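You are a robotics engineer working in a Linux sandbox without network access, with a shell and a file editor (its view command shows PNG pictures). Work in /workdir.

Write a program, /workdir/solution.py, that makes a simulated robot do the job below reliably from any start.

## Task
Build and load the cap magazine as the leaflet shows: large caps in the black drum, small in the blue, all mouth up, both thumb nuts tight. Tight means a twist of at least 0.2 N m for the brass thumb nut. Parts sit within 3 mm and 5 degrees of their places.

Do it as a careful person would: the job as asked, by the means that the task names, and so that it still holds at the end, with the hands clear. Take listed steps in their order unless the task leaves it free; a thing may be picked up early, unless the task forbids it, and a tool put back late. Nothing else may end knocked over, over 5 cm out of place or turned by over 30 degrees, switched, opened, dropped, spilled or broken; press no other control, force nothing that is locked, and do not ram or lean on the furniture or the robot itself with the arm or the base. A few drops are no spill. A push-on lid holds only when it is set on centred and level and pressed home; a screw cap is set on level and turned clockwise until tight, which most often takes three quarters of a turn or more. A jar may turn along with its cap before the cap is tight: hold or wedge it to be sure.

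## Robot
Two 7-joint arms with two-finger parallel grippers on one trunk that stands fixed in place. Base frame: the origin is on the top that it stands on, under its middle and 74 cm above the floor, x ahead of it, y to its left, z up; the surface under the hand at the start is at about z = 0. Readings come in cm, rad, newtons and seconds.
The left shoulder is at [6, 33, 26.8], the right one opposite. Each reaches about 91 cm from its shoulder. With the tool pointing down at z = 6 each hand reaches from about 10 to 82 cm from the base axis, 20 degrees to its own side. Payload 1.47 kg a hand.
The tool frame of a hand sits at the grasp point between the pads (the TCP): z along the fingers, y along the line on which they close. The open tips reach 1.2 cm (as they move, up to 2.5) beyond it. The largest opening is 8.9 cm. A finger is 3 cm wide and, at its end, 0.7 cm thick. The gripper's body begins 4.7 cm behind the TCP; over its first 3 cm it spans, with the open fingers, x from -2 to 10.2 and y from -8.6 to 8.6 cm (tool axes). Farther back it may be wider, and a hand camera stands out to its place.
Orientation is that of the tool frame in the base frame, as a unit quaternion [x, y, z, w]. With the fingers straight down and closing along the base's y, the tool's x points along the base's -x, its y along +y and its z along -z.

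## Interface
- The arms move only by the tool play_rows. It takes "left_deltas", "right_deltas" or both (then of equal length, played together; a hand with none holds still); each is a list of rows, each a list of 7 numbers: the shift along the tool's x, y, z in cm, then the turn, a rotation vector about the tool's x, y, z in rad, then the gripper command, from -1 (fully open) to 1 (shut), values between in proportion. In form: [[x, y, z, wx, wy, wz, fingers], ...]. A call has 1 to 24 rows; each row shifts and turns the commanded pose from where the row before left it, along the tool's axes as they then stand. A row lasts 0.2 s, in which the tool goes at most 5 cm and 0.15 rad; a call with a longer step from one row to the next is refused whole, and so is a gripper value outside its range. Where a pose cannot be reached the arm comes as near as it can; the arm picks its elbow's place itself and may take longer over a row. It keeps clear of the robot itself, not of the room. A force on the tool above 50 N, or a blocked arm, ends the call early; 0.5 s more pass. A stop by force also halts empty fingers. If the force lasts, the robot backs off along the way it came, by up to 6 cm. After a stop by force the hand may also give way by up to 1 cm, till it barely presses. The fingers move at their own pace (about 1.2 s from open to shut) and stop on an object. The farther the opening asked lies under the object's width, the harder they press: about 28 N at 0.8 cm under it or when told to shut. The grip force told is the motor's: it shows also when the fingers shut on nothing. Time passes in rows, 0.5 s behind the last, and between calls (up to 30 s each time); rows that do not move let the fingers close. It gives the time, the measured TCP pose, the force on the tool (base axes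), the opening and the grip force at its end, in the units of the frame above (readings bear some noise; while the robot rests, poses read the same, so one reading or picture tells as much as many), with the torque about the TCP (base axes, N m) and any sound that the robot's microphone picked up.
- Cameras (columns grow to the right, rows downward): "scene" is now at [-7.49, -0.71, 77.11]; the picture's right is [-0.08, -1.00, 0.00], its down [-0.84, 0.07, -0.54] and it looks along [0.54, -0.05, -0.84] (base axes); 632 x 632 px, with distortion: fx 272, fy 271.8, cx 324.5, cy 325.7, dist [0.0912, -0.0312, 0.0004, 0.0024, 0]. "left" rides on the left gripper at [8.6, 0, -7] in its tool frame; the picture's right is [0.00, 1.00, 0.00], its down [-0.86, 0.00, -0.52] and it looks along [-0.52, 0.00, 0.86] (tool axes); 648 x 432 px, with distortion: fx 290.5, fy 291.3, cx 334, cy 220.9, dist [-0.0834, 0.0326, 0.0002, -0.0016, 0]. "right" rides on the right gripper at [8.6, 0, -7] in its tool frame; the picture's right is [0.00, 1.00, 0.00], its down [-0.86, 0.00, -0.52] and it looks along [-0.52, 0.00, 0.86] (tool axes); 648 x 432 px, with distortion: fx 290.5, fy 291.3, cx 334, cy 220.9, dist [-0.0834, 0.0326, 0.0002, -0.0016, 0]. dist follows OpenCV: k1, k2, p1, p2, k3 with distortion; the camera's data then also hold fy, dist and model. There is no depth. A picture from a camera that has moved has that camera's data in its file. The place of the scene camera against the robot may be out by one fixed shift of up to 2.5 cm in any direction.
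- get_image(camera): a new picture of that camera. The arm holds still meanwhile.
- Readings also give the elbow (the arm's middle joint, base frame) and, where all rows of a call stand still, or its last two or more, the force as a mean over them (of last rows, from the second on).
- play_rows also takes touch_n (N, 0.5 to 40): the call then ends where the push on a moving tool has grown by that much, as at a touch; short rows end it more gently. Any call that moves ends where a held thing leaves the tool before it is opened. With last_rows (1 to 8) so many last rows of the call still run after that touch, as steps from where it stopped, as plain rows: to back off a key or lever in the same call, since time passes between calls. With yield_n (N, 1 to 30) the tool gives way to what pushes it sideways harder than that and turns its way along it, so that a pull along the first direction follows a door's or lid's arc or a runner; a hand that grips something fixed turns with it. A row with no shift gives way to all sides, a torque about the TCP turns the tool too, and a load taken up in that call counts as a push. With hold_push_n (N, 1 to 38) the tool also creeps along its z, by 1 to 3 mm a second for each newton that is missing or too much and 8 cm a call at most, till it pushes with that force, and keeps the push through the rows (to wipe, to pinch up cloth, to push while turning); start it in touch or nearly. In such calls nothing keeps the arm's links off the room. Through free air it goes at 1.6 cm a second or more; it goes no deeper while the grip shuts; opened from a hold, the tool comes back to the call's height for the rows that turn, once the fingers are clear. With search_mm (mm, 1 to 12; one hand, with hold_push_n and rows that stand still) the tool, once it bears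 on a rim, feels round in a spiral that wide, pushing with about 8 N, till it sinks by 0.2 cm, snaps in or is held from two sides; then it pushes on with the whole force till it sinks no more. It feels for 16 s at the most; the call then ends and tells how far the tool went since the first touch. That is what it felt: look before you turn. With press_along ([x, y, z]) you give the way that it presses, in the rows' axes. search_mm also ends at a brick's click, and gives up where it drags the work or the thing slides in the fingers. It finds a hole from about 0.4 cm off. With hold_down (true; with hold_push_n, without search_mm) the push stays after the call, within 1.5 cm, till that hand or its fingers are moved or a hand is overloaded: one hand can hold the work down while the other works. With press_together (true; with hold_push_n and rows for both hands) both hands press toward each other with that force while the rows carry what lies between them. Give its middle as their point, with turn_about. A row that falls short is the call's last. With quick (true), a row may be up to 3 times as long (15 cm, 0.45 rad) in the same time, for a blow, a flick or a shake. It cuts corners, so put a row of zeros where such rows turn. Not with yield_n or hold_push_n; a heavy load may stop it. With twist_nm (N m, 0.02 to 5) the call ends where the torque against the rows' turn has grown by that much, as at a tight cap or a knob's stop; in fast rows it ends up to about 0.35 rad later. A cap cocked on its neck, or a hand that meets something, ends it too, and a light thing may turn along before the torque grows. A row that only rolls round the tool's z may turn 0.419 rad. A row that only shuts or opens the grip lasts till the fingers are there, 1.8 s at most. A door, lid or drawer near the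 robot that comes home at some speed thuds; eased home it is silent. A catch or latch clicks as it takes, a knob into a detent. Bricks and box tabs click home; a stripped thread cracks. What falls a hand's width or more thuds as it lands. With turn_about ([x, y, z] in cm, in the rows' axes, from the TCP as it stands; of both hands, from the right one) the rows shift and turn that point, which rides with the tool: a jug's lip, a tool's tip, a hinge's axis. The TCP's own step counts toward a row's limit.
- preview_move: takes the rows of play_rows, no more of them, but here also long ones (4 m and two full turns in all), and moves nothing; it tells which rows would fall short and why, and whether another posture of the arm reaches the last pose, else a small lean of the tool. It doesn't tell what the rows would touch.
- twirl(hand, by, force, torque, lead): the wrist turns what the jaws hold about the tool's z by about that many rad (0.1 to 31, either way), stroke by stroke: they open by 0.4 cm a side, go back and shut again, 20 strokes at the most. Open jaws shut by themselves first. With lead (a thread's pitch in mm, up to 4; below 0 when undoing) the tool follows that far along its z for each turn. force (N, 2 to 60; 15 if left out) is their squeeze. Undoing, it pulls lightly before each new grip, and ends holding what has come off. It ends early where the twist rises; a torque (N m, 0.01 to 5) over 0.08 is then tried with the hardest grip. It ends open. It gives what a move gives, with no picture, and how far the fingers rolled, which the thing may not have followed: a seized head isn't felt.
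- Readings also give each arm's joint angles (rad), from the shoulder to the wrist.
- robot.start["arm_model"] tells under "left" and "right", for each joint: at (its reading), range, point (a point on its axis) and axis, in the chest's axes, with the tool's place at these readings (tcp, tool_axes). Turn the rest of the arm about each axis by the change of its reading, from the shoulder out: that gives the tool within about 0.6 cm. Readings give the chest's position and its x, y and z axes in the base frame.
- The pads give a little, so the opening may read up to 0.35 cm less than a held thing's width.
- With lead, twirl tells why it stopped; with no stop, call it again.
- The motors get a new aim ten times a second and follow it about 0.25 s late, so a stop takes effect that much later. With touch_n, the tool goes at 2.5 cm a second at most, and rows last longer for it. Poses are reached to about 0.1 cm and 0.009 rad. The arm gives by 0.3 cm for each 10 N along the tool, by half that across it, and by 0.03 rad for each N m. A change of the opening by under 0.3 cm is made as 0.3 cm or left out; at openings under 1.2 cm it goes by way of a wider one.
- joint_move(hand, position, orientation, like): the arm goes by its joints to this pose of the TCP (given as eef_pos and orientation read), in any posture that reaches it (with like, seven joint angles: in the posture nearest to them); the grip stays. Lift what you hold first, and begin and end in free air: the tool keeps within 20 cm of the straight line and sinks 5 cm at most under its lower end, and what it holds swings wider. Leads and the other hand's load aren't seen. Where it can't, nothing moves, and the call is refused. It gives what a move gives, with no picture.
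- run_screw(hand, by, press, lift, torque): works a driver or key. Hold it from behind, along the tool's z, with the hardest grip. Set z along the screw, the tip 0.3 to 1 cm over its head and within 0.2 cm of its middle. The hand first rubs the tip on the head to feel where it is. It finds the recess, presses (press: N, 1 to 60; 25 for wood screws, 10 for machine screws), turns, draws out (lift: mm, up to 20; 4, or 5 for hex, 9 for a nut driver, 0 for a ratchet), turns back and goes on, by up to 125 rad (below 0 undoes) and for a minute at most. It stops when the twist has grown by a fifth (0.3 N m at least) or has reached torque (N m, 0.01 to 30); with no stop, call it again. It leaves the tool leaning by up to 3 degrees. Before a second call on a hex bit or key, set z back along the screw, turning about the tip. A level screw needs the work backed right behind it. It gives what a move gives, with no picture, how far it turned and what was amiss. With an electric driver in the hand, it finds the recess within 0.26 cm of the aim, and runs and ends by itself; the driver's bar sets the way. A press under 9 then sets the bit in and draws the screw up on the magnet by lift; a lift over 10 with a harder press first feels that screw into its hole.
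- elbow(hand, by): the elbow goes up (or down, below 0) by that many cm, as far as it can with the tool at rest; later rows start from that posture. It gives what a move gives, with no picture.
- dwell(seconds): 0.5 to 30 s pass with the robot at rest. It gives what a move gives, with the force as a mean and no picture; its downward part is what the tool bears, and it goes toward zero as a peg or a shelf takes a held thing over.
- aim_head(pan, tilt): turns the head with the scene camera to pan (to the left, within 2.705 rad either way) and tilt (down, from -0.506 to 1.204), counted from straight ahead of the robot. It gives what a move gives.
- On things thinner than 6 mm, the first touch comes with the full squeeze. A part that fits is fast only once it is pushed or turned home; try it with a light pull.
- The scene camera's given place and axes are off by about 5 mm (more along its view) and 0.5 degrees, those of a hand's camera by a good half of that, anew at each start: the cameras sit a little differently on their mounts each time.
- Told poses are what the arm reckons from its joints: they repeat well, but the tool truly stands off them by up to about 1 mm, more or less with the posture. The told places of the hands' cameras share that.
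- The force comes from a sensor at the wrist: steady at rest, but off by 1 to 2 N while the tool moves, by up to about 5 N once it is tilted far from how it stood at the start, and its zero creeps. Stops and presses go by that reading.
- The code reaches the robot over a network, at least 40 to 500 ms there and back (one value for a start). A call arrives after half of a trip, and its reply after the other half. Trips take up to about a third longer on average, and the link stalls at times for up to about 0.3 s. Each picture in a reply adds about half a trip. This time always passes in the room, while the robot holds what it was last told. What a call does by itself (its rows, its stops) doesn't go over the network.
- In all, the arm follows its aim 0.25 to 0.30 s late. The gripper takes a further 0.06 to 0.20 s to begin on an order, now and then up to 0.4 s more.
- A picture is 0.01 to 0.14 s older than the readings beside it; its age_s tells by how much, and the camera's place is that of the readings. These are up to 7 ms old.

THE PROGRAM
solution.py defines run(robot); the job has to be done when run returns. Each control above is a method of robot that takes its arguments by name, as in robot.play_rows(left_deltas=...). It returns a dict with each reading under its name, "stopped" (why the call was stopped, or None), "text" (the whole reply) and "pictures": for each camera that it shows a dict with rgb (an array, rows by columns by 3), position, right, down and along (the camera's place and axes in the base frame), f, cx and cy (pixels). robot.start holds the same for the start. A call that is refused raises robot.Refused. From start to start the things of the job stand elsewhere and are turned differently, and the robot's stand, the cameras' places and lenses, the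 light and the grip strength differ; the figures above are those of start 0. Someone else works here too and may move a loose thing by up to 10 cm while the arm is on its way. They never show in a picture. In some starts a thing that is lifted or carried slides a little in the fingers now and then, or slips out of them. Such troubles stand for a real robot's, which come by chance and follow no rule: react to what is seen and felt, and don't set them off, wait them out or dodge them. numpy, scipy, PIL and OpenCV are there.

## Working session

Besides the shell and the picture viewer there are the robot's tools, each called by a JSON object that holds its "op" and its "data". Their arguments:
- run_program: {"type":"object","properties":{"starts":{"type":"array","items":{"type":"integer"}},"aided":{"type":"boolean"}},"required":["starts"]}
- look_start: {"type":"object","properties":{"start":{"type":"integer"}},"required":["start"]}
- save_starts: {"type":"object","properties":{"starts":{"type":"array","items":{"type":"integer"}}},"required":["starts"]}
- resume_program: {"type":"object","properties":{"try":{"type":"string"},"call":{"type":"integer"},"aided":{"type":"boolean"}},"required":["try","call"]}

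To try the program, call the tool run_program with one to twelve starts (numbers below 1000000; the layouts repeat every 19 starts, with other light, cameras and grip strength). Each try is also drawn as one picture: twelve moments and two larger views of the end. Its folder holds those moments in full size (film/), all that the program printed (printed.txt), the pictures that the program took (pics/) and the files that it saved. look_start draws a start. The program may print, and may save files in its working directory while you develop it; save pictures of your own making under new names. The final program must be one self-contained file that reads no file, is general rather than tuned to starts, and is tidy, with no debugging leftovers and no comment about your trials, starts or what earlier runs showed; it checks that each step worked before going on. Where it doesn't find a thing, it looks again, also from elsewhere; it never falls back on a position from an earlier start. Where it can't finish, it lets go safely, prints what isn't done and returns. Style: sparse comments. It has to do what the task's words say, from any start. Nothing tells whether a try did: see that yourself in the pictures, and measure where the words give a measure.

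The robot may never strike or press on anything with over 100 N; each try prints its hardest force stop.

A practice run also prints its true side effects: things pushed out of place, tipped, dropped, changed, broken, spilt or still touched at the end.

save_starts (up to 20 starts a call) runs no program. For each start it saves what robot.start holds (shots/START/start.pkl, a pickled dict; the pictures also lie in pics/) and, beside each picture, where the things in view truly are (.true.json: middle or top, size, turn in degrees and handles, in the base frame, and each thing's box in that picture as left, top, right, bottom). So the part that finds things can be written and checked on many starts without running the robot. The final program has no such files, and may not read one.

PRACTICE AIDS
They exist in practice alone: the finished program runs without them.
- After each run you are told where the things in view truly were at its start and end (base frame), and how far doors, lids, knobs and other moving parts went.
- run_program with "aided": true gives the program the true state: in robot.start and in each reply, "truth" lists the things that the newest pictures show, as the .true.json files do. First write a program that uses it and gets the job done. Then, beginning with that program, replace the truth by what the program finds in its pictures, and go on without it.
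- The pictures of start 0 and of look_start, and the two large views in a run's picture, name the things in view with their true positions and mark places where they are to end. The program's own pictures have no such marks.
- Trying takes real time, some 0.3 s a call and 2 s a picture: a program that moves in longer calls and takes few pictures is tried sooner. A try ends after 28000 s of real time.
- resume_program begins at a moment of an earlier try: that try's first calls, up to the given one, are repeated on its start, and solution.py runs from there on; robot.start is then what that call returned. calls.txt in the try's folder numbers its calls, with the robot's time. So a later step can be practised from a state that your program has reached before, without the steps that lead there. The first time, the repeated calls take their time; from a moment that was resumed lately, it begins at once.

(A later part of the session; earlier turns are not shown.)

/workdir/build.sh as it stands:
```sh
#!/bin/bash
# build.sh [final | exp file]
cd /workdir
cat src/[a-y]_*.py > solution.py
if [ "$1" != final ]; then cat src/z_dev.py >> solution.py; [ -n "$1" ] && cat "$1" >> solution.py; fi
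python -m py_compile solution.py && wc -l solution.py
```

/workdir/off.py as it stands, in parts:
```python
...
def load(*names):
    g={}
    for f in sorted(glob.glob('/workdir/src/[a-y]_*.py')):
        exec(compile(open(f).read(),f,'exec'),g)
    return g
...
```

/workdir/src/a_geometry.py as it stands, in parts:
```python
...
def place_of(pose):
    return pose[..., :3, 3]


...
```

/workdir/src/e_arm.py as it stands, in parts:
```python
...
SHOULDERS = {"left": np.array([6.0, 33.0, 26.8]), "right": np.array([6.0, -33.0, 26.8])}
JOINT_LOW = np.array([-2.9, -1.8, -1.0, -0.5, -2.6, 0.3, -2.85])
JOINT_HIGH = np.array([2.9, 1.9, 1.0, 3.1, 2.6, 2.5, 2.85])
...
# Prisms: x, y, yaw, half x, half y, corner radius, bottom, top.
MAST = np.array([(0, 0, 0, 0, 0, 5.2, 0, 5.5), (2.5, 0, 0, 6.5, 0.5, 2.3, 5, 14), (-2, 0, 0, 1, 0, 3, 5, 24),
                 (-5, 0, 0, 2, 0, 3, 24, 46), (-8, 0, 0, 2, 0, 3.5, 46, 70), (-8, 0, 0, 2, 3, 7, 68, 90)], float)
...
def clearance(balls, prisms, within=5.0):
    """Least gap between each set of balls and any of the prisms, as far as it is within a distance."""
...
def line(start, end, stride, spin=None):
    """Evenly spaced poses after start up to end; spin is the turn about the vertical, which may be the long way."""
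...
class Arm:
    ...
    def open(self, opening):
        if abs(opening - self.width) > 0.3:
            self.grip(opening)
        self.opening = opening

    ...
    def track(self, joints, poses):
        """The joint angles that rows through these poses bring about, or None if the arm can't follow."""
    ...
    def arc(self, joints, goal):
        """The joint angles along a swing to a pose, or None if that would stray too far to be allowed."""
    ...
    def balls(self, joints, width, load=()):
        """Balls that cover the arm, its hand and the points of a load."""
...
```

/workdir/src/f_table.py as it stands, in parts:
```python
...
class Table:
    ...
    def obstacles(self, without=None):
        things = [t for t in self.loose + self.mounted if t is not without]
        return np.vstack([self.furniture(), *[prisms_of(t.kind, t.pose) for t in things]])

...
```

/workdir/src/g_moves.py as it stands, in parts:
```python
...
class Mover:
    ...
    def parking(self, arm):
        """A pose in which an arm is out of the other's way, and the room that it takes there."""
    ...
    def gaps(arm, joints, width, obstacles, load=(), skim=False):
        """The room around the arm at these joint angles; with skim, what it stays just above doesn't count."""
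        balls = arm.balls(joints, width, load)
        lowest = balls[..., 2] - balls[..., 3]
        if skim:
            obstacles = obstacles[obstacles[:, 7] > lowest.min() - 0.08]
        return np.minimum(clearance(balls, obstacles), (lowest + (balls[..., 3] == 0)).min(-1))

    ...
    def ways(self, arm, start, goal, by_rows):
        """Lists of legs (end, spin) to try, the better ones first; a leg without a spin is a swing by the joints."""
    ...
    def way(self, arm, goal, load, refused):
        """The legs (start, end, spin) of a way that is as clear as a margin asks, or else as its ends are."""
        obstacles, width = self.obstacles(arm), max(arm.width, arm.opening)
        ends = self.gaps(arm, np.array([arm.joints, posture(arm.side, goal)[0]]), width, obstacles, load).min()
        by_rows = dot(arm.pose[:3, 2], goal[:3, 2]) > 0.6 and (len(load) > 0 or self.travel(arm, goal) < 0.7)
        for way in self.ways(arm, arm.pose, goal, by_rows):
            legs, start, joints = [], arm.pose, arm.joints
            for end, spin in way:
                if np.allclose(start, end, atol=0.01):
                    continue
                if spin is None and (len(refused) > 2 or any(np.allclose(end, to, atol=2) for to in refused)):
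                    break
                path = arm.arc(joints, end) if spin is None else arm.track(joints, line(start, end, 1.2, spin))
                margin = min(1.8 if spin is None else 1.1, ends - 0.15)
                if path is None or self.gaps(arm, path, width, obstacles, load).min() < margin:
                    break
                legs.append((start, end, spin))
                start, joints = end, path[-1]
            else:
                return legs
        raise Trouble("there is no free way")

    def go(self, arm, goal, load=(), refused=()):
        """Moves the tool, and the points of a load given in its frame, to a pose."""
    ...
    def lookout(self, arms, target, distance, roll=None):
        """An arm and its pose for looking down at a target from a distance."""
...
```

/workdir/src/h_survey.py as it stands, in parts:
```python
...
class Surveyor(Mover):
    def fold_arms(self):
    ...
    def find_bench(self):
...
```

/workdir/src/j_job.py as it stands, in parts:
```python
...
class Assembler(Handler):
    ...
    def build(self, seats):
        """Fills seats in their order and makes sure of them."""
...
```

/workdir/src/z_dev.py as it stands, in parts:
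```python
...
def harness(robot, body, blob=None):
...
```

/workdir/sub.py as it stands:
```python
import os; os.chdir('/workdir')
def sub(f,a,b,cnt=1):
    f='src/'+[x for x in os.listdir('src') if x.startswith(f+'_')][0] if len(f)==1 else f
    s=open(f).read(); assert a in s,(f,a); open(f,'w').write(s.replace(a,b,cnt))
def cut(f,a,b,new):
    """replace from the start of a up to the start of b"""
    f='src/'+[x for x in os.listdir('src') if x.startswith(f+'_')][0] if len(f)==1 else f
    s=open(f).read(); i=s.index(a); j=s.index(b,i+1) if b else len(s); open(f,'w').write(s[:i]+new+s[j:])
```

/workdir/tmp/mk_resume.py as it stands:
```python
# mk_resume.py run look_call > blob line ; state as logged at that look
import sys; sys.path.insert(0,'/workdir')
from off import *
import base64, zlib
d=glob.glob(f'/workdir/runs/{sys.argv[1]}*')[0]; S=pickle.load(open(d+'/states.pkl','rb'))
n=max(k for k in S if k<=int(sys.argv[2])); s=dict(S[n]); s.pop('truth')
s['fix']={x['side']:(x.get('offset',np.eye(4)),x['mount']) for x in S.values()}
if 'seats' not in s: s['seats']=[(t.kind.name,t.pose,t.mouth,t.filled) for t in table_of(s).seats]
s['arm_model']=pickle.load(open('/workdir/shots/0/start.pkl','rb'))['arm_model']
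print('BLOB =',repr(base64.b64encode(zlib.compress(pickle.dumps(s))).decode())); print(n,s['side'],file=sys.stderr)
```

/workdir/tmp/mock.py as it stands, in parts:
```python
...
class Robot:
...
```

View /workdir/tmp/a.png

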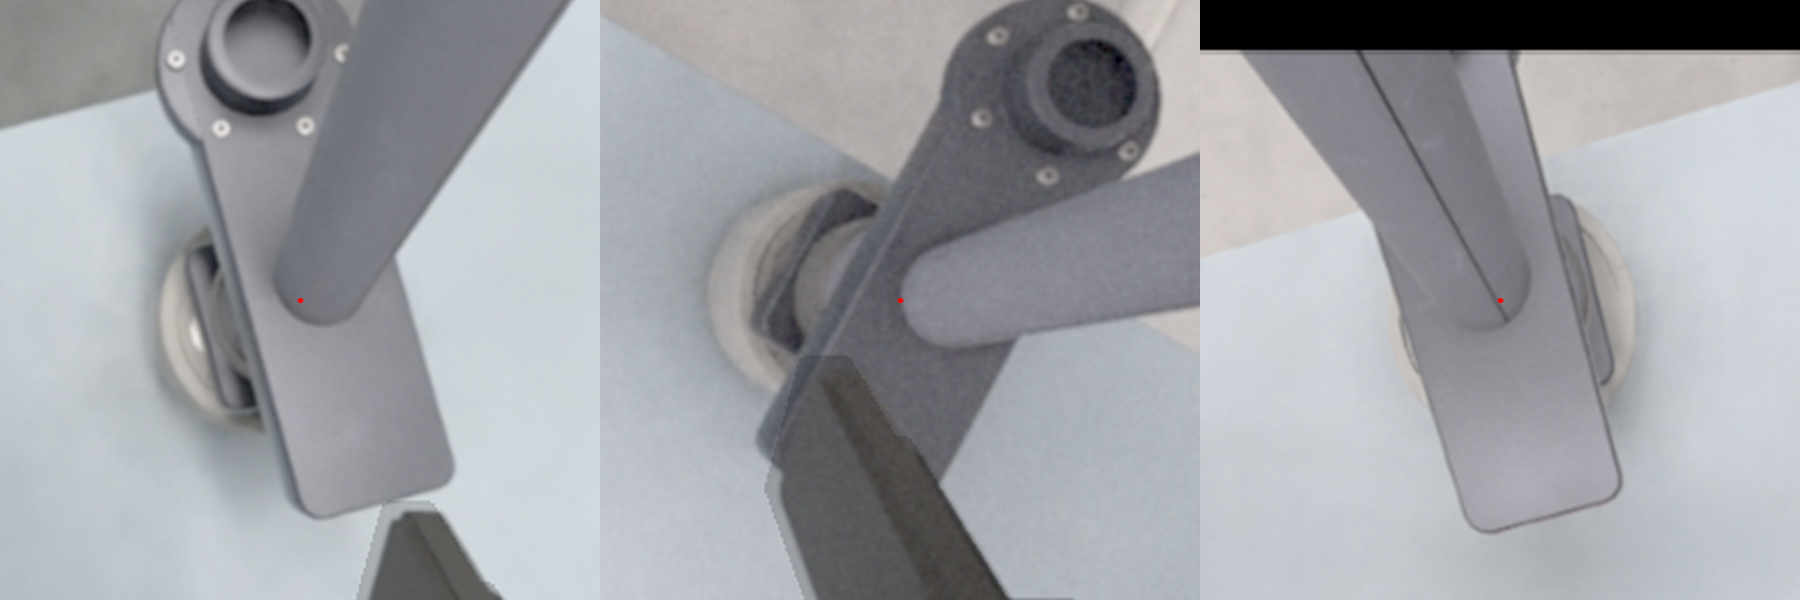

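```bash
cd /workdir && python - <<'EOF'
from sub import *
sub('e','(2.5, 0, 0, 6.5, 0.5, 2.3, 5, 14), (-2, 0, 0, 1, 0, 3, 5, 24),','(-2, 0, 0, 8.8, 2, 0.9, 5, 11), (-1.5, 0, 0, 1, 0, 2.7, 5, 24),')
sub('e','JOINT_LOW = np.array([-2.9, -1.8,','JOINT_LOW = np.array([-1.4, -1.25,')
EOF
cat > tmp/dbg2.py <<'EOF'
import sys; sys.argv=['x']; sys.path.insert(0,'/workdir/tmp')
import mock; from mock import *
R=mock.R=Robot(8,0,0); job=Assembler(R); job.fold_arms(); job.table=job.find_bench(); arm=job.active=job.arms[0]
job.go(arm,job.lookout([arm],place_of(job.table.bench),30,-2.2)[1])
goal=job.parking(arm)[0]; ob=job.obstacles(arm); print(place_of(goal),place_of(job.parking(job.arms[1])[0]))
for way in list(job.ways(arm,arm.pose,goal,False))[:22]:
    start,joints=arm.pose,arm.joints; out=[]
    for end,spin in way:
        if np.allclose(start,end,atol=.01): continue
        path = arm.arc(joints, end) if spin is None else arm.track(joints, line(start, end, 1.2, spin))
        if path is None: out.append((spin,'nopath')); break
        g=job.gaps(arm,path,8.8,ob); i=g.argmin(); b=arm.balls(path[i],8.8); k=np.argmin([clearance(b,o[None]) for o in ob])
        out.append((spin,round(float(g.min()),2),int(i),len(path),ob[k].round(1).tolist())); start,joints=end,path[-1]
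    print(out)
EOF
python tmp/dbg2.py
```

```text
Traceback (most recent call last):
  File "/workdir/tmp/dbg2.py", line 4, in <module>
    job.go(arm,job.lookout([arm],place_of(job.table.bench),30,-2.2)[1])
    ~~~~~~^^^^^^^^^^^^^^^^^^^^^^^^^^^^^^^^^^^^^^^^^^^^^^^^^^^^^^^^^^^^^
  File "/workdir/src/g_moves.py", line 117, in go
    for swings, legs in itertools.groupby(self.way(arm, goal, load, refused), lambda leg: leg[2] is None):
                                          ~~~~~~~~^^^^^^^^^^^^^^^^^^^^^^^^^^
  File "/workdir/src/g_moves.py", line 112, in way
    raise Trouble("there is no free way")
Trouble: there is no free way
```

```bash
cd /workdir && sed -i 's/^job.go(arm,job.lookout.*//; s/^goal=job.parking(arm)\[0\]/goal=job.lookout([arm],place_of(job.table.bench),30,-2.2)[1]/' tmp/dbg2.py && python tmp/dbg2.py
```

```text
[60.56  1.05 20.19] [ 20.06 -60.63  39.  ]
[(None, 1.55, 8, 67, [57.8, 97.0, 1.6, 50.0, 200.0, 0.0, -1.0, 200.0])]
[(None, 'nopath')]
[(0.0, 1.79, 0, 2, [57.8, 97.0, 1.6, 50.0, 200.0, 0.0, -1.0, 200.0]), (None, 'nopath')]
[(0.0, 1.79, 0, 3, [57.8, 97.0, 1.6, 50.0, 200.0, 0.0, -1.0, 200.0]), (None, 'nopath')]
[(0.0, 1.79, 0, 6, [57.8, 97.0, 1.6, 50.0, 200.0, 0.0, -1.0, 200.0]), (None, 'nopath')]
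[(0.0, 1.79, 0, 9, [57.8, 97.0, 1.6, 50.0, 200.0, 0.0, -1.0, 200.0]), (None, 'nopath')]
[(np.float64(-2.6179938779914944), 0.69, 12, 52, [57.8, 97.0, 1.6, 50.0, 200.0, 0.0, -1.0, 200.0])]
[(np.float64(3.665191429188092), 'nopath')]
[(np.float64(-2.6179938779914944), 'nopath')]
[(np.float64(3.665191429188092), 'nopath')]
[(0.0, 1.79, 0, 2, [57.8, 97.0, 1.6, 50.0, 200.0, 0.0, -1.0, 200.0]), (np.float64(-2.6179938779914944), 'nopath')]
[(0.0, 1.79, 0, 2, [57.8, 97.0, 1.6, 50.0, 200.0, 0.0, -1.0, 200.0]), (np.float64(3.665191429188092), 'nopath')]
[(0.0, 1.79, 0, 3, [57.8, 97.0, 1.6, 50.0, 200.0, 0.0, -1.0, 200.0]), (np.float64(-2.6179938779914944), 'nopath')]
[(0.0, 1.79, 0, 3, [57.8, 97.0, 1.6, 50.0, 200.0, 0.0, -1.0, 200.0]), (np.float64(3.665191429188092), 'nopath')]
[(0.0, 1.79, 0, 6, [57.8, 97.0, 1.6, 50.0, 200.0, 0.0, -1.0, 200.0]), (np.float64(-2.6179938779914944), 'nopath')]
[(0.0, 1.79, 0, 6, [57.8, 97.0, 1.6, 50.0, 200.0, 0.0, -1.0, 200.0]), (np.float64(3.665191429188092), 'nopath')]
[(0.0, 1.79, 0, 9, [57.8, 97.0, 1.6, 50.0, 200.0, 0.0, -1.0, 200.0]), (np.float64(-2.6179938779914944), 'nopath')]
[(0.0, 1.79, 0, 9, [57.8, 97.0, 1.6, 50.0, 200.0, 0.0, -1.0, 200.0]), (np.float64(3.665191429188092), 'nopath')]
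[(None, 1.55, 8, 67, [57.8, 97.0, 1.6, 50.0, 200.0, 0.0, -1.0, 200.0])]
[(None, 1.55, 8, 67, [57.8, 97.0, 1.6, 50.0, 200.0, 0.0, -1.0, 200.0])]
[(None, 'nopath')]
[(None, 1.55, 8, 67, [57.8, 97.0, 1.6, 50.0, 200.0, 0.0, -1.0, 200.0])]
```

```bash
cd /workdir && python - <<'EOF'
from sub import *
sub('g','for way in self.ways(arm, arm.pose, goal, by_rows):','for share, way in itertools.product((1.0, 0.45), self.ways(arm, arm.pose, goal, by_rows)):')
sub('g','margin = min(1.8 if spin is None else 1.1, ends - 0.15)','margin = min(share * (1.8 if spin is None else 1.1), ends - 0.15)')
EOF
(python tmp/mock.py 8,1,15,12 0 0 v > tmp/o1.txt 2>&1 & python tmp/mock.py 3,11,16,13 0 0 v > tmp/o2.txt 2>&1; wait); cat tmp/o1.txt tmp/o2.txt | awk '!/take/ || $0 ~ /cost ([4-9]|[1-9][0-9])\./ || /RESCUE/ || /takes/' | cut -c1-250
```

```text
   trouble: joint_move was refused: no way
   trouble: there is no place to look from
   trouble: joint_move was refused: no way
   trouble: there is no free way
t=311 take small cap [51.6 -7.3  0.8] right cost 5.1 tilt 23 
8 OK   t=643 think=34 calls=264 takes=17 rescues=0 maxcost=5.1 {'there is no place to look from': 1, 'there is no free way': 1} [] drops 0
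t=305 take small cap [ 28.5 -31.6   0.8] right cost 6.0 tilt 32 
t=500 take thumb nut [ 13.46 -22.84   0.9 ] left cost 11.8 tilt 0 
1 OK   t=646 think=33 calls=260 takes=17 rescues=0 maxcost=11.8 {} [] drops 0
t=197 take large cap [22.8  7.1  1. ] left cost 4.7 tilt 23 
   trouble: joint_move was refused: no way
t=307 take small cap [ 10.1 -25.    0.8] right cost 4.2 tilt 32 
15 OK   t=639 think=35 calls=259 takes=17 rescues=0 maxcost=4.7 {} [] drops 0
t=199 take large cap [ 0.5 12.3  1. ] left cost 5.4 tilt 40 
t=305 take small cap [  2.6 -24.5   0.8] left cost 15.8 tilt 32 
12 OK   t=648 think=25 calls=259 takes=17 rescues=0 maxcost=15.8 {} [] drops 0
   trouble: joint_move was refused: no way
   trouble: joint_move was refused: no way
   trouble: joint_move was refused: no way
3 OK   t=643 think=24 calls=262 takes=17 rescues=0 maxcost=3.9 {} [] drops 0
   trouble: joint_move was refused: no way
t=347 take thumb nut [ 14.4 -19.9   0.9] left cost 5.1 tilt 0 
t=496 take thumb nut [ 37.2 -17.6   0.9] left cost 7.7 tilt 23 RESCUE 0.0
11 OK   t=659 think=24 calls=274 takes=18 rescues=1 maxcost=7.7 {} [] drops 0
   trouble: joint_move was refused: no way
t=322 take small cap [41.6 -5.9  0.8] right cost 4.4 tilt 32 
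t=519 take thumb nut [11.7  5.1  0.9] left cost 4.4 tilt 0 
16 OK   t=666 think=29 calls=269 takes=17 rescues=0 maxcost=4.4 {} [] drops 0
t=201 take large cap [81.7 -0.9  1. ] left cost 4.1 tilt 32 
   trouble: joint_move was refused: no way
t=308 take small cap [62.   7.1  0.8] left cost 6.8 tilt 32 
13 OK   t=637 think=21 calls=261 takes=17 rescues=0 maxcost=6.8 {} [] drops 0
```

```bash
cd /workdir && python tmp/mk_resume.py 012 202 > tmp/e_res.py && cat >> tmp/e_res.py <<'EOF'
def body(job):
    job.build(job.table.seats[:14]) and job.build(job.table.seats[14:15])
def run(robot):
    harness(robot, body, BLOB)
EOF
./build.sh tmp/e_res.py; python - <<'EOF'
import sys; sys.path.insert(0,'/workdir')
from off import *
S=pickle.load(open('runs/012_start13/states.pkl','rb')); s=S[200]
print([(k,P[:3,3].round(1).tolist(),round(P[2,2],1)) for k,P,q in s['loose']], [k for k,p in s['mounted']])
EOF
(nohup python tmp/mock.py all 0.25 1 > tmp/o1.txt 2>&1 &)
```

```text
1737 solution.py
[('small cap', [62.1, 7.1, 0.0], np.float64(1.0)), ('small cap', [19.0, 6.4, 0.0], np.float64(1.0)), ('large cap', [61.3, 19.9, 0.0], np.float64(1.0)), ('thumb nut', [49.6, 8.3, 0.0], np.float64(1.0)), ('small cap', [67.4, 13.0, 0.0], np.float64(1.0)), ('cap holder', [74.6, 6.4, 0.0], np.float64(1.0)), ('small cap', [46.4, 13.8, 0.0], np.float64(1.0)), ('small cap', [35.8, -17.2, 0.0], np.float64(1.0)), ('cover', [52.1, -16.4, 0.0], np.float64(1.0)), ('thumb nut', [70.2, 18.7, 0.0], np.float64(1.0)), ('large cap', [62.7, 14.9, 0.0], np.float64(1.0)), ('cap holder', [29.6, 6.4, -0.0], np.float64(1.0)), ('large cap', [83.4, 20.5, 0.0], np.float64(1.0)), ('small cap', [71.3, -2.2, 0.0], np.float64(1.0)), ('large cap', [79.7, -2.3, 0.0], np.float64(1.0))] ['black drum', 'blue drum']200 left
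```

{"op": "resume_program", "data": {"try": "012_start13", "call": 202, "aided": true}}

```text
refused: call: 1 to 201 in that try
```

{"op": "resume_program", "data": {"try": "012_start13", "call": 201, "aided": true}}

```text
start 13: the program ran to its end; ended at 1528 s after 519 calls; force stops 0; side effects: none; picture: runs/013_start13/film.png
truly, at the start (base frame, cm): black drum middle [71.5, -15.4, 1.3], turned -26.0 degrees; large weld cap middle [75.5, 21.6, 1.0], turned 26.0 degrees; large weld cap middle [81.7, -0.9, 1.0], turned 142.0 degrees; large weld cap middle [83.3, 20.4, 1.0], turned -82.0 degrees; large weld cap middle [62.4, 12.9, 1.0], turned -169.0 degrees; large weld cap middle [71.5, -0.7, 1.0], turned -151.0 degrees; large weld cap middle [61.2, 20.0, 1.0], turned -9.0 degrees; blue drum middle [29.0, 24.9, 1.3], turned -88.0 degrees; small weld cap middle [45.0, 10.6, 0.8], turned 56.0 degrees; small weld cap middle [18.9, 6.3, 0.8], turned 48.0 degrees; small weld cap middle [41.1, 10.8, 0.8], turned -49.0 degrees; small weld cap middle [62.0, 7.1, 0.8], turned -126.0 degrees; small weld cap middle [36.4, -16.2, 0.8], turned 11.0 degrees; small weld cap middle [45.1, 16.0, 0.8], turned -175.0 degrees; clear cover middle [52.2, -16.4, 1.6], turned 178.0 degrees; brass thumb nut middle [67.6, 18.8, 0.9], turned 22.0 degrees
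truly, at the end (base frame, cm): black drum middle [57.6, 0.0, 2.7], turned 0.0 degrees; large weld cap middle [55.8, -3.1, 2.7], turned -43.0 degrees; large weld cap middle [61.3, 0.0, 2.7], turned 90.0 degrees; large weld cap middle [59.4, -3.1, 2.7], turned -153.0 degrees; large weld cap middle [54.0, 0.0, 2.7], turned -17.0 degrees; large weld cap middle [59.4, 3.1, 2.7], turned 163.0 degrees; large weld cap middle [55.9, 3.1, 2.7], turned -20.0 degrees; blue drum middle [46.4, 0.0, 2.7], turned -116.0 degrees; small weld cap middle [47.6, 7.6, 0.6], turned 17.0 degrees; small weld cap middle [48.4, -3.0, 2.7], turned -9.0 degrees; small weld cap middle [44.4, 2.9, 3.0], turned -71.0 degrees; small weld cap middle [44.8, -3.2, 2.7], turned 2.0 degrees; small weld cap middle [48.0, 3.2, 2.7], turned 165.0 degrees; small weld cap middle [49.9, 0.2, 2.7], turned -164.0 degrees; clear cover middle [52.2, -16.4, 1.6], turned 178.0 degrees; brass thumb nut middle [70.2, 18.7, 0.9], turned 8.0 degrees
Not mounted: small cap, small cap, cover, thumb nut, thumb nut. Last trouble: there is no way to take a small cap.
t 1527.8 troubles ['there is no free way', 'there is no free way', 'stopped in row 8 (right hand): the held thing left the tool;', 'there is no way to take the small cap', 'there is no free way', 'the arm fell short', 'the arm fell short', 'the arm fell short', 'there is no way to take a small cap', 'there is no way to take a small cap', 'there is no way to take a small cap', 'there is no way to take a small cap']
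```

```bash
cd /workdir && cat tmp/o1.txt | cut -c1-260; grep -v "^\[" runs/013_start13/log.txt | grep -v absorb | cut -c1-190 | awk '!s[$0]++' | head -150
```

```text
0 FAIL ['small cap'] t=446 think=33 calls=297 takes=21 rescues=4 maxcost=12.9 {'there is no way to take a small cap': 8} ['COLLISION -1.07 right at [ 56.62 -18.08   3.78]', 'COLLISION -2.50 right at [ 56.62 -18.08   2.12]', 'COLLISION -2.50 right at [ 56.62 -1
1 FAIL ['small cap'] t=379 think=44 calls=242 takes=17 rescues=2 maxcost=11.2 {'there is no way to take a small cap': 9} [] drops 4
2 OK   t=867 think=31 calls=409 takes=29 rescues=7 maxcost=11.2 {} [] drops 7
3 FAIL ['large cap'] t=442 think=41 calls=280 takes=18 rescues=7 maxcost=12.6 {'the blue drum has left the fingers': 1, 'the large cap has left the fingers': 1, 'there is no way to take a large cap': 12} [] drops 8
4 OK   t=768 think=29 calls=353 takes=24 rescues=3 maxcost=10.2 {} [] drops 5
5 FAIL ['large cap'] t=256 think=19 calls=159 takes=10 rescues=1 maxcost=2.1 {'the large cap has left the fingers': 1, 'there is no way to take a large cap': 12} [] drops 2
6 OK   t=875 think=31 calls=407 takes=26 rescues=6 maxcost=10.6 {} ['SHORT right [35.86 20.26 32.  ]'] drops 6
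7 OK   t=874 think=39 calls=410 takes=26 rescues=7 maxcost=11.5 {} ['COLLISION -0.15 left at [29.85 -3.77  6.61]'] drops 8
8 FAIL ['large cap'] t=251 think=26 calls=160 takes=10 rescues=1 maxcost=2.2 {'there is no place to look from': 1, 'there is no way to take a large cap': 12} [] drops 2
9 FAIL ['large cap'] t=277 think=29 calls=172 takes=11 rescues=2 maxcost=12.9 {'there is no way to take a large cap': 12} [] drops 2
10 FAIL ['large cap'] t=355 think=32 calls=235 takes=17 rescues=7 maxcost=11.7 {'the large cap has left the fingers': 1, 'there is no way to take a large cap': 7} [] drops 7
11 OK   t=1041 think=49 calls=523 takes=36 rescues=13 maxcost=11.6 {} ['COLLISION -0.15 right at [29.53 -1.72  8.25]'] drops 11
12 FAIL ['large cap'] t=281 think=51 calls=170 takes=10 rescues=1 maxcost=10.3 {'there is no way to take a large cap': 10} ['COLLISION -0.15 right at [34.5   7.81  9.11]', 'COLLISION -0.39 left at [ 7.07 10.52  6.52]', 'COLLISION -0.39 left at [ 7.07 10.52  6.
13 OK   t=771 think=33 calls=338 takes=21 rescues=3 maxcost=6.8 {'there is no free way': 1} ['COLLISION -1.09 left at [41.98 17.76  3.78]', 'COLLISION -2.55 left at [41.98 17.76  2.12]', 'COLLISION -2.55 left at [41.98 17.76  2.12]', 'COLLISION -1.52 left at [
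14 FAIL ['small cap'] t=407 think=30 calls=270 takes=18 rescues=3 maxcost=10.2 {'the small cap has left the fingers': 1, 'there is no way to take a small cap': 12} [] drops 3
15 OK   t=710 think=38 calls=302 takes=20 rescues=2 maxcost=13.0 {} [] drops 1
16 FAIL ['small cap'] t=488 think=43 calls=318 takes=21 rescues=5 maxcost=10.9 {'there is no way to take a small cap': 12} [] drops 4
17 FAIL ['large cap'] t=237 think=17 calls=150 takes=9 rescues=1 maxcost=2.5 {'there is no way to take a large cap': 12} [] drops 2
18 FAIL ['large cap'] t=204 think=21 calls=132 takes=8 rescues=0 maxcost=2.5 {'the large cap has left the fingers': 1, 'there is no way to take a large cap': 12} [] drops 1
=== fill large cap [54.05 -0.02  1.7 ] yaw 179.9 tilt 0.0
  plan large cap [62.73 14.54  0.8 ] ('left', np.float64(1.2), '[62.93 15.7   2.82] yaw -99.9 tilt 9.2', 'RESCUE 1.57 w 1.60')
  examine large cap [62.57 13.46  0.8 ] yaw 81.1 tilt 90.0 0.76 moved 0.09 TRUE large weld cap d=[-0.02  0.05 -0.  ] dyaw 0.0 tilt 90
  plan large cap [62.72 14.45  0.8 ] ('left', np.float64(1.01), '[62.9  15.62  2.82] yaw -98.9 tilt 9.2', 'RESCUE 1.57 w 1.60')
  free place 1.5707963267948966 [53.07 18.98  0.  ] yaw -120.0 tilt 0.0
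  plan large cap [53.07 19.05  1.  ] ('left', np.float64(0.07), '[53.07 19.05  3.31] yaw 15.0 tilt 0.0', '')
  examine large cap [53.01 19.06  0.  ] yaw -0.0 tilt 0.0 0.74 moved 0.06 TRUE large weld cap d=[-0.01  0.04  0.  ] dyaw 0.0 tilt 0
  plan large cap [53.01 19.06  1.  ] ('left', np.float64(0.04), '[53.01 19.06  3.31] yaw 15.0 tilt 0.0', '')
  held large cap fit shift [0. 0. 0.] 0.0 TRUE large weld cap d=[-0.04 -0.02 -0.03] dyaw 0.0 tilt 1
  confirm True ['TRUE large weld cap d=[-0.05  0.02  0.  ] dyaw 0.0 tilt 0'] []
=== fill large cap [55.85 -3.14  1.7 ] yaw -120.1 tilt 0.0
  plan large cap [71.18 -2.52  0.8 ] ('right', np.float64(2.81), '[70.94 -3.68  2.82] yaw 78.2 tilt 9.2', 'RESCUE 1.57 w 1.60')
  plan large cap [67.45 12.49  0.8 ] ('left', np.float64(2.27), '[66.57 13.28  2.82] yaw -41.8 tilt 9.2', 'RESCUE 1.57 w 1.60')
  examine large cap [68.22 11.85  0.8 ] yaw 135.6 tilt 90.0 0.75 moved 0.04 TRUE large weld cap d=[-0.01  0.05 -0.  ] dyaw 0.0 tilt 90
  plan large cap [67.51 12.55  0.8 ] ('left', np.float64(1.02), '[66.67 13.38  2.82] yaw -44.4 tilt 9.2', 'RESCUE 1.57 w 1.60')
  free place 1.5707963267948966 [44.08 33.99  0.  ] yaw 120.0 tilt 0.0
  plan large cap [44.27 34.29  1.  ] ('left', np.float64(1.23), '[44.27 34.29  3.31] yaw -90.0 tilt 0.0', '')
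  examine large cap [44.28 34.25  0.  ] yaw -0.0 tilt 0.0 0.74 moved 0.04 TRUE large weld cap d=[ 0.02 -0.05  0.  ] dyaw 0.0 tilt 0
  plan large cap [44.28 34.25  1.  ] ('left', np.float64(0.97), '[44.28 34.25  3.31] yaw -90.0 tilt 0.0', '')
  held large cap fit shift [0. 0. 0.] 0.0 TRUE large weld cap d=[-0.07  0.07  0.03] dyaw 0.0 tilt 0
  confirm True ['TRUE large weld cap d=[-0.05  0.04  0.  ] dyaw 0.0 tilt 0'] []
=== fill large cap [55.85  3.1   1.7 ] yaw 119.9 tilt 0.0
  plan large cap [61.29 19.95  1.  ] ('left', np.float64(1.35), '[61.29 19.95  3.31] yaw 150.0 tilt 0.0', '')
  examine large cap [61.3  19.98  0.  ] yaw -0.0 tilt 0.0 0.75 moved 0.03 TRUE large weld cap d=[-0.1   0.02  0.  ] dyaw 0.0 tilt 0
  plan large cap [61.3  19.98  1.  ] ('left', np.float64(0.82), '[61.3  19.98  3.31] yaw 150.0 tilt 0.0', '')
  held large cap fit shift [0.   0.   0.09] 0.0 TRUE large weld cap d=[-0.13  0.04  0.04] dyaw 0.0 tilt 0
  confirm True ['TRUE large weld cap d=[-0.05  0.1   0.  ] dyaw 0.0 tilt 1'] []
=== fill large cap [59.45 -3.14  1.7 ] yaw -60.1 tilt 0.0
  plan large cap [79.56 -2.21  0.8 ] ('right', np.float64(11.76), '[79.43 -2.26  3.1 ] yaw -155.6 tilt 22.9', 'RESCUE 0.00 w 1.60')
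  plan large cap [83.35 20.43  1.  ] ('left', np.float64(2.7), '[83.22 20.47  3.7 ] yaw 165.0 tilt 22.9', '')
  examine large cap [83.38 20.41  0.  ] yaw -0.0 tilt 0.0 0.72 moved 0.04 TRUE large weld cap d=[-0.08 -0.01  0.  ] dyaw 0.0 tilt 0
  plan large cap [83.38 20.41  1.  ] ('left', np.float64(2.43), '[83.24 20.45  3.7 ] yaw 165.0 tilt 22.9', '')
  held large cap fit shift [0. 0. 0.] 0.0 TRUE large weld cap d=[-0.03  0.06  0.05] dyaw 0.0 tilt 0
=== fill large cap [59.45  3.1   1.7 ] yaw 59.9 tilt 0.0
  examine large cap [71.4  -1.44  0.8 ] yaw -102.3 tilt 90.0 0.78 moved 0.1 TRUE large weld cap d=[-0.09 -0.08 -0.  ] dyaw 0.0 tilt 90
  plan large cap [71.19 -2.42  0.8 ] ('right', np.float64(1.16), '[70.94 -3.57  2.82] yaw 77.7 tilt 9.2', 'RESCUE 1.57 w 1.60')
  free place 1.5707963267948966 [53.07 18.98  0.  ] yaw -15.0 tilt 0.0
  plan large cap [54.82 19.54  0.8 ] ('left', np.float64(2.4), '[55.94 19.9   2.82] yaw -162.5 tilt 9.2', 'RESCUE 1.57 w 1.60')
  TROUBLE in go: there is no free way
  plan large cap [54.82 19.54  0.8 ] ('left', np.float64(6.4), '[55.94 19.9   2.82] yaw -162.5 tilt 9.2', 'RESCUE 1.57 w 1.60')
  plan large cap [79.62 -2.18  0.8 ] ('right', np.float64(11.26), '[79.29 -2.38  3.12] yaw 31.8 tilt 31.5', 'RESCUE 0.00 w 1.60')
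  plan large cap [54.82 19.54  0.8 ] ('right', np.float64(9.78), '[54.59 19.47  2.96] yaw -162.5 tilt 11.5', 'RESCUE 0.00 w 1.60')
  examine large cap [53.91 19.28  0.8 ] yaw 16.7 tilt 90.0 0.77 moved 0.06 TRUE large weld cap d=[-0.07 -0.06 -0.  ] dyaw 0.0 tilt 90
  plan large cap [54.87 19.56  0.8 ] ('right', np.float64(9.41), '[54.64 19.5   2.96] yaw -163.3 tilt 11.5', 'RESCUE 0.00 w 1.60')
  free place 0.0 [55.11 15.69  0.8 ] yaw 16.7 tilt 90.0
  plan large cap [55.97 16.17  0.8 ] ('left', np.float64(2.44), '[57.08 16.56  2.82] yaw -160.6 tilt 9.2', 'RESCUE 1.57 w 1.60')
  examine large cap [55.03 15.92  0.8 ] yaw 18.4 tilt 90.0 0.78 moved 0.08 TRUE large weld cap d=[-0.08 -0.03  0.  ] dyaw 0.0 tilt 90
  plan large cap [55.98 16.23  0.8 ] ('left', np.float64(1.0), '[57.1  16.61  2.82] yaw -161.6 tilt 9.2', 'RESCUE 1.57 w 1.60')
  free place 1.5707963267948966 [56.06 12.98  0.  ] yaw -120.0 tilt 0.0
  plan large cap [56.05 12.91  1.  ] ('left', np.float64(1.06), '[56.05 12.91  3.31] yaw 75.0 tilt 0.0', '')
  examine large cap [56.07 12.93  0.  ] yaw -0.0 tilt 0.0 0.79 moved 0.03 TRUE large weld cap d=[-0.07  0.07  0.  ] dyaw 0.0 tilt 0
  plan large cap [56.07 12.93  1.  ] ('left', np.float64(0.84), '[56.07 12.93  3.31] yaw 75.0 tilt 0.0', '')
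  held large cap fit shift [0. 0. 0.] 0.0 TRUE large weld cap d=[-0.    0.03  0.  ] dyaw 0.0 tilt 0
  confirm True ['TRUE large weld cap d=[-0.05  0.    0.  ] dyaw 0.0 tilt 0'] []
=== fill large cap [61.25 -0.02  1.7 ] yaw -0.1 tilt 0.0
  plan large cap [79.62 -2.18  0.8 ] ('right', np.float64(11.88), '[79.5  -2.26  3.1 ] yaw -148.2 tilt 22.9', 'RESCUE 0.00 w 1.60')
  examine large cap [80.55 -1.75  0.8 ] yaw -152.6 tilt 90.0 0.7 moved 0.13 TRUE large weld cap d=[-0.07  0.01 -0.  ] dyaw 0.0 tilt 90
  plan large cap [79.67 -2.21  0.8 ] ('right', np.float64(10.54), '[79.54 -2.27  3.1 ] yaw -152.6 tilt 22.9', 'RESCUE 0.00 w 1.60')
  free place 0.0 [ 77.78 -10.37   0.8 ] yaw -137.6 tilt 89.9
  plan large cap [ 76.9  -10.91   0.8 ] ('right', np.float64(2.02), '[ 76.03 -11.7    2.82] yaw 42.5 tilt 9.2', 'RESCUE 1.57 w 1.60')
  examine large cap [ 77.65 -10.18   0.8 ] yaw -137.1 tilt 90.0 0.77 moved 0.05 TRUE large weld cap d=[-0.12 -0.04 -0.  ] dyaw 0.0 tilt 90
  plan large cap [ 76.92 -10.86   0.8 ] ('right', np.float64(1.35), '[ 76.05 -11.66   2.82] yaw 42.9 tilt 9.2', 'RESCUE 1.57 w 1.60')
  plan large cap [53.19 19.    1.  ] ('right', np.float64(1.63), '[52.95 19.    3.56] yaw 180.0 tilt 11.5', '')
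  examine large cap [53.15 19.01  0.  ] yaw -0.0 tilt 0.0 0.75 moved 0.04 TRUE large weld cap d=[-0.05 -0.01  0.  ] dyaw 0.0 tilt 0
  plan large cap [53.15 19.01  1.  ] ('right', np.float64(1.34), '[52.92 19.01  3.56] yaw 180.0 tilt 11.5', '')
  TROUBLE in go: stopped in row 8 (right hand): the held thing left the tool; the commanded pose is now the measured one
  plan large cap [60.78 16.78  0.8 ] ('left', np.float64(2.39), '[61.96 16.71  2.82] yaw 176.9 tilt 9.2', 'RESCUE 1.57 w 1.60')
  examine large cap [59.78 16.87  0.8 ] yaw -0.6 tilt 90.0 0.79 moved 0.04 TRUE large weld cap d=[ 0.02  0.03 -0.  ] dyaw 0.0 tilt 90
  plan large cap [60.78 16.87  0.8 ] ('left', np.float64(1.01), '[61.97 16.85  2.82] yaw 179.4 tilt 9.2', 'RESCUE 1.57 w 1.60')
  free place 1.5707963267948966 [59.07 15.98  0.  ] yaw -105.0 tilt 0.0
  plan large cap [59.13 15.96  1.  ] ('left', np.float64(1.12), '[59.13 15.96  3.31] yaw 15.0 tilt 0.0', '')
  examine large cap [59.05 15.95  0.  ] yaw -0.0 tilt 0.0 0.74 moved 0.08 TRUE large weld cap d=[0.05 0.05 0.  ] dyaw 0.0 tilt 0
  plan large cap [59.05 15.95  1.  ] ('left', np.float64(1.08), '[59.05 15.95  3.31] yaw 15.0 tilt 0.0', '')
  held large cap fit shift [0. 0. 0.] 0.0 TRUE large weld cap d=[-0.04  0.05 -0.02] dyaw 0.0 tilt 0
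  confirm True ['TRUE large weld cap d=[0.05 0.02 0.  ] dyaw 0.0 tilt 1'] []
=== fill small cap [50.05 -0.01  1.9 ] yaw -0.1 tilt 0.0
  plan small cap [51.08 -3.23  2.05] None
  plan small cap [62.16  7.15  0.8 ] ('left', np.float64(4.86), '[62.16  8.2   3.43] yaw 90.0 tilt 48.7', '')
  plan small cap [47.64  7.66  0.65] None
  plan small cap [46.02 14.23  0.65] ('left', np.float64(1.5), '[47.1  13.37  2.72] yaw 141.3 tilt 9.2', 'RESCUE 1.57 w 1.30')
  examine small cap [45.39 14.71  0.65] yaw -39.1 tilt 90.0 0.79 moved 0.02 TRUE small weld cap d=[-0.01 -0.   -0.05] dyaw 0.0 tilt 90
  plan small cap [46.01 14.2   0.65] ('left', np.float64(1.0), '[47.08 13.33  2.72] yaw 140.9 tilt 9.2', 'RESCUE 1.57 w 1.30')
  free place 1.5707963267948966 [56.07 15.98  0.  ] yaw -120.0 tilt 0.0
  plan small cap [56.52 15.59  0.65] ('left', np.float64(1.4), '[57.15 14.36  2.72] yaw 116.9 tilt 9.2', 'RESCUE 1.57 w 1.30')
  examine small cap [56.8  15.35  0.  ] yaw -0.0 tilt 0.0 0.72 moved 1.15 TRUE small weld cap d=[-0.4   0.35 -0.  ] dyaw 0.0 tilt 33
  plan small cap [56.8  15.35  0.8 ] ('left', np.float64(0.27), '[56.8  15.35  3.16] yaw -165.0 tilt 0.0', '')
  examine small cap [56.91 15.5   0.  ] yaw -0.0 tilt 0.0 0.7 moved 0.19 TRUE small weld cap d=[-0.51  0.2  -0.  ] dyaw 0.0 tilt 33
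  plan small cap [56.91 15.5   0.8 ] ('left', np.float64(0.02), '[56.91 15.5   3.16] yaw -165.0 tilt 0.0', '')
  held small cap fit shift [0. 0. 0.] 0.0 TRUE small weld cap d=[-0.36  0.06  0.17] dyaw 0.0 tilt 28
  confirm True ['TRUE small weld cap d=[-0.05 -0.09  0.  ] dyaw 0.0 tilt 0'] []
=== fill small cap [48.25 -3.13  1.9 ] yaw -60.1 tilt 0.0
  plan small cap [62.12  7.08  0.8 ] ('left', np.float64(6.12), '[62.12  6.94  3.55] yaw 90.0 tilt 22.9', '')
  plan small cap [ 35.75 -17.21   0.8 ] ('left', np.float64(0.57), '[ 35.75 -17.21   3.16] yaw 135.0 tilt 0.0', '')
  examine small cap [ 36.16 -16.57   0.65] yaw -116.7 tilt 90.0 0.73 moved 0.76 TRUE small weld cap d=[-0.1  -0.02 -0.05] dyaw 0.0 tilt 90
  plan small cap [ 35.8  -17.28   0.65] ('left', np.float64(9.38), '[ 35.8  -17.28   2.66] yaw -116.7 tilt 0.0', 'RESCUE 0.00 w 1.30')
  examine small cap [ 36.15 -16.57   0.65] yaw -118.5 tilt 90.0 0.69 moved 0.01 TRUE small weld cap d=[-0.06 -0.02 -0.05] dyaw 0.0 tilt 90
  plan small cap [ 35.76 -17.28   0.65] ('left', np.float64(9.01), '[ 35.76 -17.28   2.66] yaw -118.5 tilt 0.0', 'RESCUE 0.00 w 1.30')
  free place 0.0 [ 29.42 -10.29   0.65] yaw -118.5 tilt 89.9
  plan small cap [ 29.04 -11.02   0.65] ('left', np.float64(1.6), '[ 28.37 -12.23   2.72] yaw 61.3 tilt 9.2', 'RESCUE 1.57 w 1.30')
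  examine small cap [ 29.39 -10.35   0.65] yaw -118.3 tilt 90.0 0.81 moved 0.05 TRUE small weld cap d=[-0.01  0.06 -0.05] dyaw 0.0 tilt 90
  plan small cap [ 29.01 -11.06   0.65] ('left', np.float64(1.0), '[ 28.36 -12.27   2.72] yaw 61.7 tilt 9.2', 'RESCUE 1.57 w 1.30')
  plan small cap [52.81 -2.7   2.05] None
  plan small cap [55.6  14.55  0.65] ('left', np.float64(1.27), '[55.16 13.25  2.72] yaw 71.3 tilt 9.2', 'RESCUE 1.57 w 1.30')
  examine small cap [55.85 15.31  0.65] yaw -108.7 tilt 90.0 0.78 moved 0.01 TRUE small weld cap d=[-0.09 -0.05 -0.05] dyaw 0.0 tilt 90
  plan small cap [55.59 14.55  0.65] ('left', np.float64(1.0), '[55.15 13.25  2.72] yaw 71.3 tilt 9.2', 'RESCUE 1.57 w 1.30')
  plan small cap [60.13 16.87  0.65] ('left', np.float64(1.69), '[61.17 17.78  2.72] yaw -138.8 tilt 9.2', 'RESCUE 1.57 w 1.30')
  examine small cap [59.54 16.37  0.65] yaw 41.9 tilt 90.0 0.79 moved 0.03 TRUE small weld cap d=[-0.04 -0.01 -0.05] dyaw 0.0 tilt 90
  plan small cap [60.14 16.91  0.65] ('left', np.float64(1.0), '[61.16 17.83  2.72] yaw -138.1 tilt 9.2', 'RESCUE 1.57 w 1.30')
  free place 1.5707963267948966 [56.07 18.98  0.  ] yaw -105.0 tilt 0.0
  plan small cap [51.11 -3.73  2.05] ('left', np.float64(13.87), '[51.61 -4.48  4.06] yaw 123.8 tilt 0.0', 'RESCUE 0.00 w 1.60')
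  examine small cap [51.38 -3.31  1.4 ] yaw -0.0 tilt 0.0 0.79 moved 0.39 TRUE small weld cap d=[ 0.02  0.01 -0.2 ] dyaw 0.0 tilt 82
  plan small cap [51.38 -3.31  2.2 ] ('right', np.float64(14.4), '[50.78 -2.96  4.54] yaw 150.0 tilt 40.1', 'RESCUE 0.00 w 1.30')
  examine small cap [51.89 -4.01  2.05] yaw 123.4 tilt 90.0 0.74 moved 0.86 TRUE small weld cap d=[-0.05  0.04 -0.05] dyaw 0.0 tilt 82
  plan small cap [51.45 -3.34  2.05] None
  TROUBLE in take: there is no way to take the small cap
  plan small cap [47.66  7.6   0.65] None
  plan small cap [62.18  7.1   0.8 ] ('right', np.float64(5.8), '[62.18  6.96  3.55] yaw 90.0 tilt 22.9', '')
  plan small cap [57.3  18.16  0.65] ('left', np.float64(2.4), '[58.34 17.25  2.72] yaw 138.8 tilt 9.2', 'RESCUE 1.57 w 1.30')
  examine small cap [56.69 18.56  0.65] yaw -37.2 tilt 90.0 0.79 moved 0.13 TRUE small weld cap d=[-0.03 -0.07 -0.05] dyaw 0.0 tilt 90
  plan small cap [57.33 18.07  0.65] ('left', np.float64(1.01), '[58.43 17.24  2.72] yaw 142.8 tilt 9.2', 'RESCUE 1.57 w 1.30')
  plan small cap [51.12 -3.71  2.05] ('right', np.float64(15.79), '[51.67 -4.42  4.06] yaw -52.4 tilt 0.0', 'RESCUE 0.00 w 1.60')
  examine small cap [51.95 -2.92  2.05] yaw -130.8 tilt 90.0 0.63 moved 0.0 TRUE small weld cap d=[-0.03  0.23 -0.05] dyaw 0.0 tilt 82
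  plan small cap [51.43 -3.53  2.05] ('right', np.float64(15.0), '[50.9  -3.07  4.44] yaw 139.2 tilt 40.1', 'RESCUE 0.00 w 1.60')
  examine small cap [51.49 -3.45  1.4 ] yaw -0.0 tilt 0.0 0.64 moved 0.7 TRUE small weld cap d=[-0.09  0.15 -0.2 ] dyaw 0.0 tilt 82
  plan small cap [51.49 -3.45  2.2 ] ('right', np.float64(12.68), '[51.   -2.96  4.54] yaw 135.0 tilt 40.1', 'RESCUE 0.00 w 1.30')
  free place 0.0 [41.07 16.    0.  ] yaw 30.0 tilt 0.0
  plan small cap [40.9  16.11  0.65] ('right', np.float64(1.76), '[39.59 16.54  2.72] yaw -18.2 tilt 9.2', 'RESCUE 1.57 w 1.30')
  examine small cap [41.68 15.86  0.65] yaw 162.3 tilt 90.0 0.78 moved 0.03 TRUE small weld cap d=[-0.12 -0.   -0.05] dyaw 0.0 tilt 90
  plan small cap [40.92 16.1   0.65] ('right', np.float64(1.0), '[39.61 16.52  2.72] yaw -17.7 tilt 9.2', 'RESCUE 1.57 w 1.30')
  free place 1.5707963267948966 [20.07 16.02  0.  ] yaw 180.0 tilt 0.0
  plan small cap [20.03 17.56  0.65] ('right', np.float64(4.47), '[19.99 18.94  2.72] yaw -88.2 tilt 9.2', 'RESCUE 1.57 w 1.30')
  plan small cap [18.95  6.3   0.8 ] ('right', np.float64(1.27), '[19.19  6.3   3.41] yaw -0.0 tilt 11.5', '')
  examine small cap [18.9   6.33  0.  ] yaw -0.0 tilt 0.0 0.74 moved 0.06 TRUE small weld cap d=[-0.   -0.03 -0.  ] dyaw 0.0 tilt 0
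  plan small cap [18.9   6.33  0.8 ] ('right', np.float64(1.11), '[19.14  6.33  3.41] yaw -0.0 tilt 11.5', '')
  held small cap fit shift [0. 0. 0.] 0.0 TRUE small weld cap d=[0.03 0.13 0.05] dyaw 0.0 tilt 1
  confirm True ['TRUE small weld cap d=[0.05 0.03 0.  ] dyaw 0.0 tilt 0'] []
=== fill small cap [48.25  3.11  1.9 ] yaw 59.9 tilt 0.0
  plan small cap [47.63  7.67  0.65] None
  plan small cap [62.14  7.1   0.8 ] ('right', np.float64(5.08), '[62.14  6.96  3.55] yaw -90.0 tilt 22.9', '')
  plan small cap [51.45 19.15  0.65] ('right', np.float64(1.26), '[50.07 19.2   2.72] yaw -1.9 tilt 9.2', 'RESCUE 1.57 w 1.30')
  examine small cap [52.29 19.17  0.65] yaw 179.0 tilt 90.0 0.78 moved 0.06 TRUE small weld cap d=[-0.09  0.01 -0.05] dyaw 0.0 tilt 90
  plan small cap [51.49 19.19  0.65] ('right', np.float64(1.0), '[50.11 19.21  2.72] yaw -1.0 tilt 9.2', 'RESCUE 1.57 w 1.30')
  free place 1.5707963267948966 [56.06 12.98  0.  ] yaw -30.0 tilt 0.0
  free place 0.0 [56.87 15.96  0.65] yaw 178.9 tilt 89.9
  plan small cap [56.17 16.07  0.65] ('right', np.float64(1.01), '[54.79 16.07  2.72] yaw -0.0 tilt 9.2', 'RESCUE 1.57 w 1.30')
  examine small cap [57.05 16.05  0.65] yaw 179.6 tilt 90.0 0.76 moved 0.08 TRUE small weld cap d=[-0.15  0.04 -0.05] dyaw 0.0 tilt 82
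  plan small cap [56.25 16.06  0.65] ('right', np.float64(1.0), '[54.87 16.07  2.72] yaw -0.4 tilt 9.2', 'RESCUE 1.57 w 1.30')
  plan small cap [57.63 12.88  0.65] ('left', np.float64(2.41), '[59.01 12.8   2.72] yaw 176.9 tilt 9.2', 'RESCUE 1.57 w 1.30')
  examine small cap [56.82 12.92  0.65] yaw -2.3 tilt 90.0 0.81 moved 0.01 TRUE small weld cap d=[-0.01  0.01 -0.05] dyaw 0.0 tilt 90
  plan small cap [57.61 12.89  0.65] ('left', np.float64(1.0), '[58.99 12.84  2.72] yaw 177.7 tilt 9.2', 'RESCUE 1.57 w 1.30')
```

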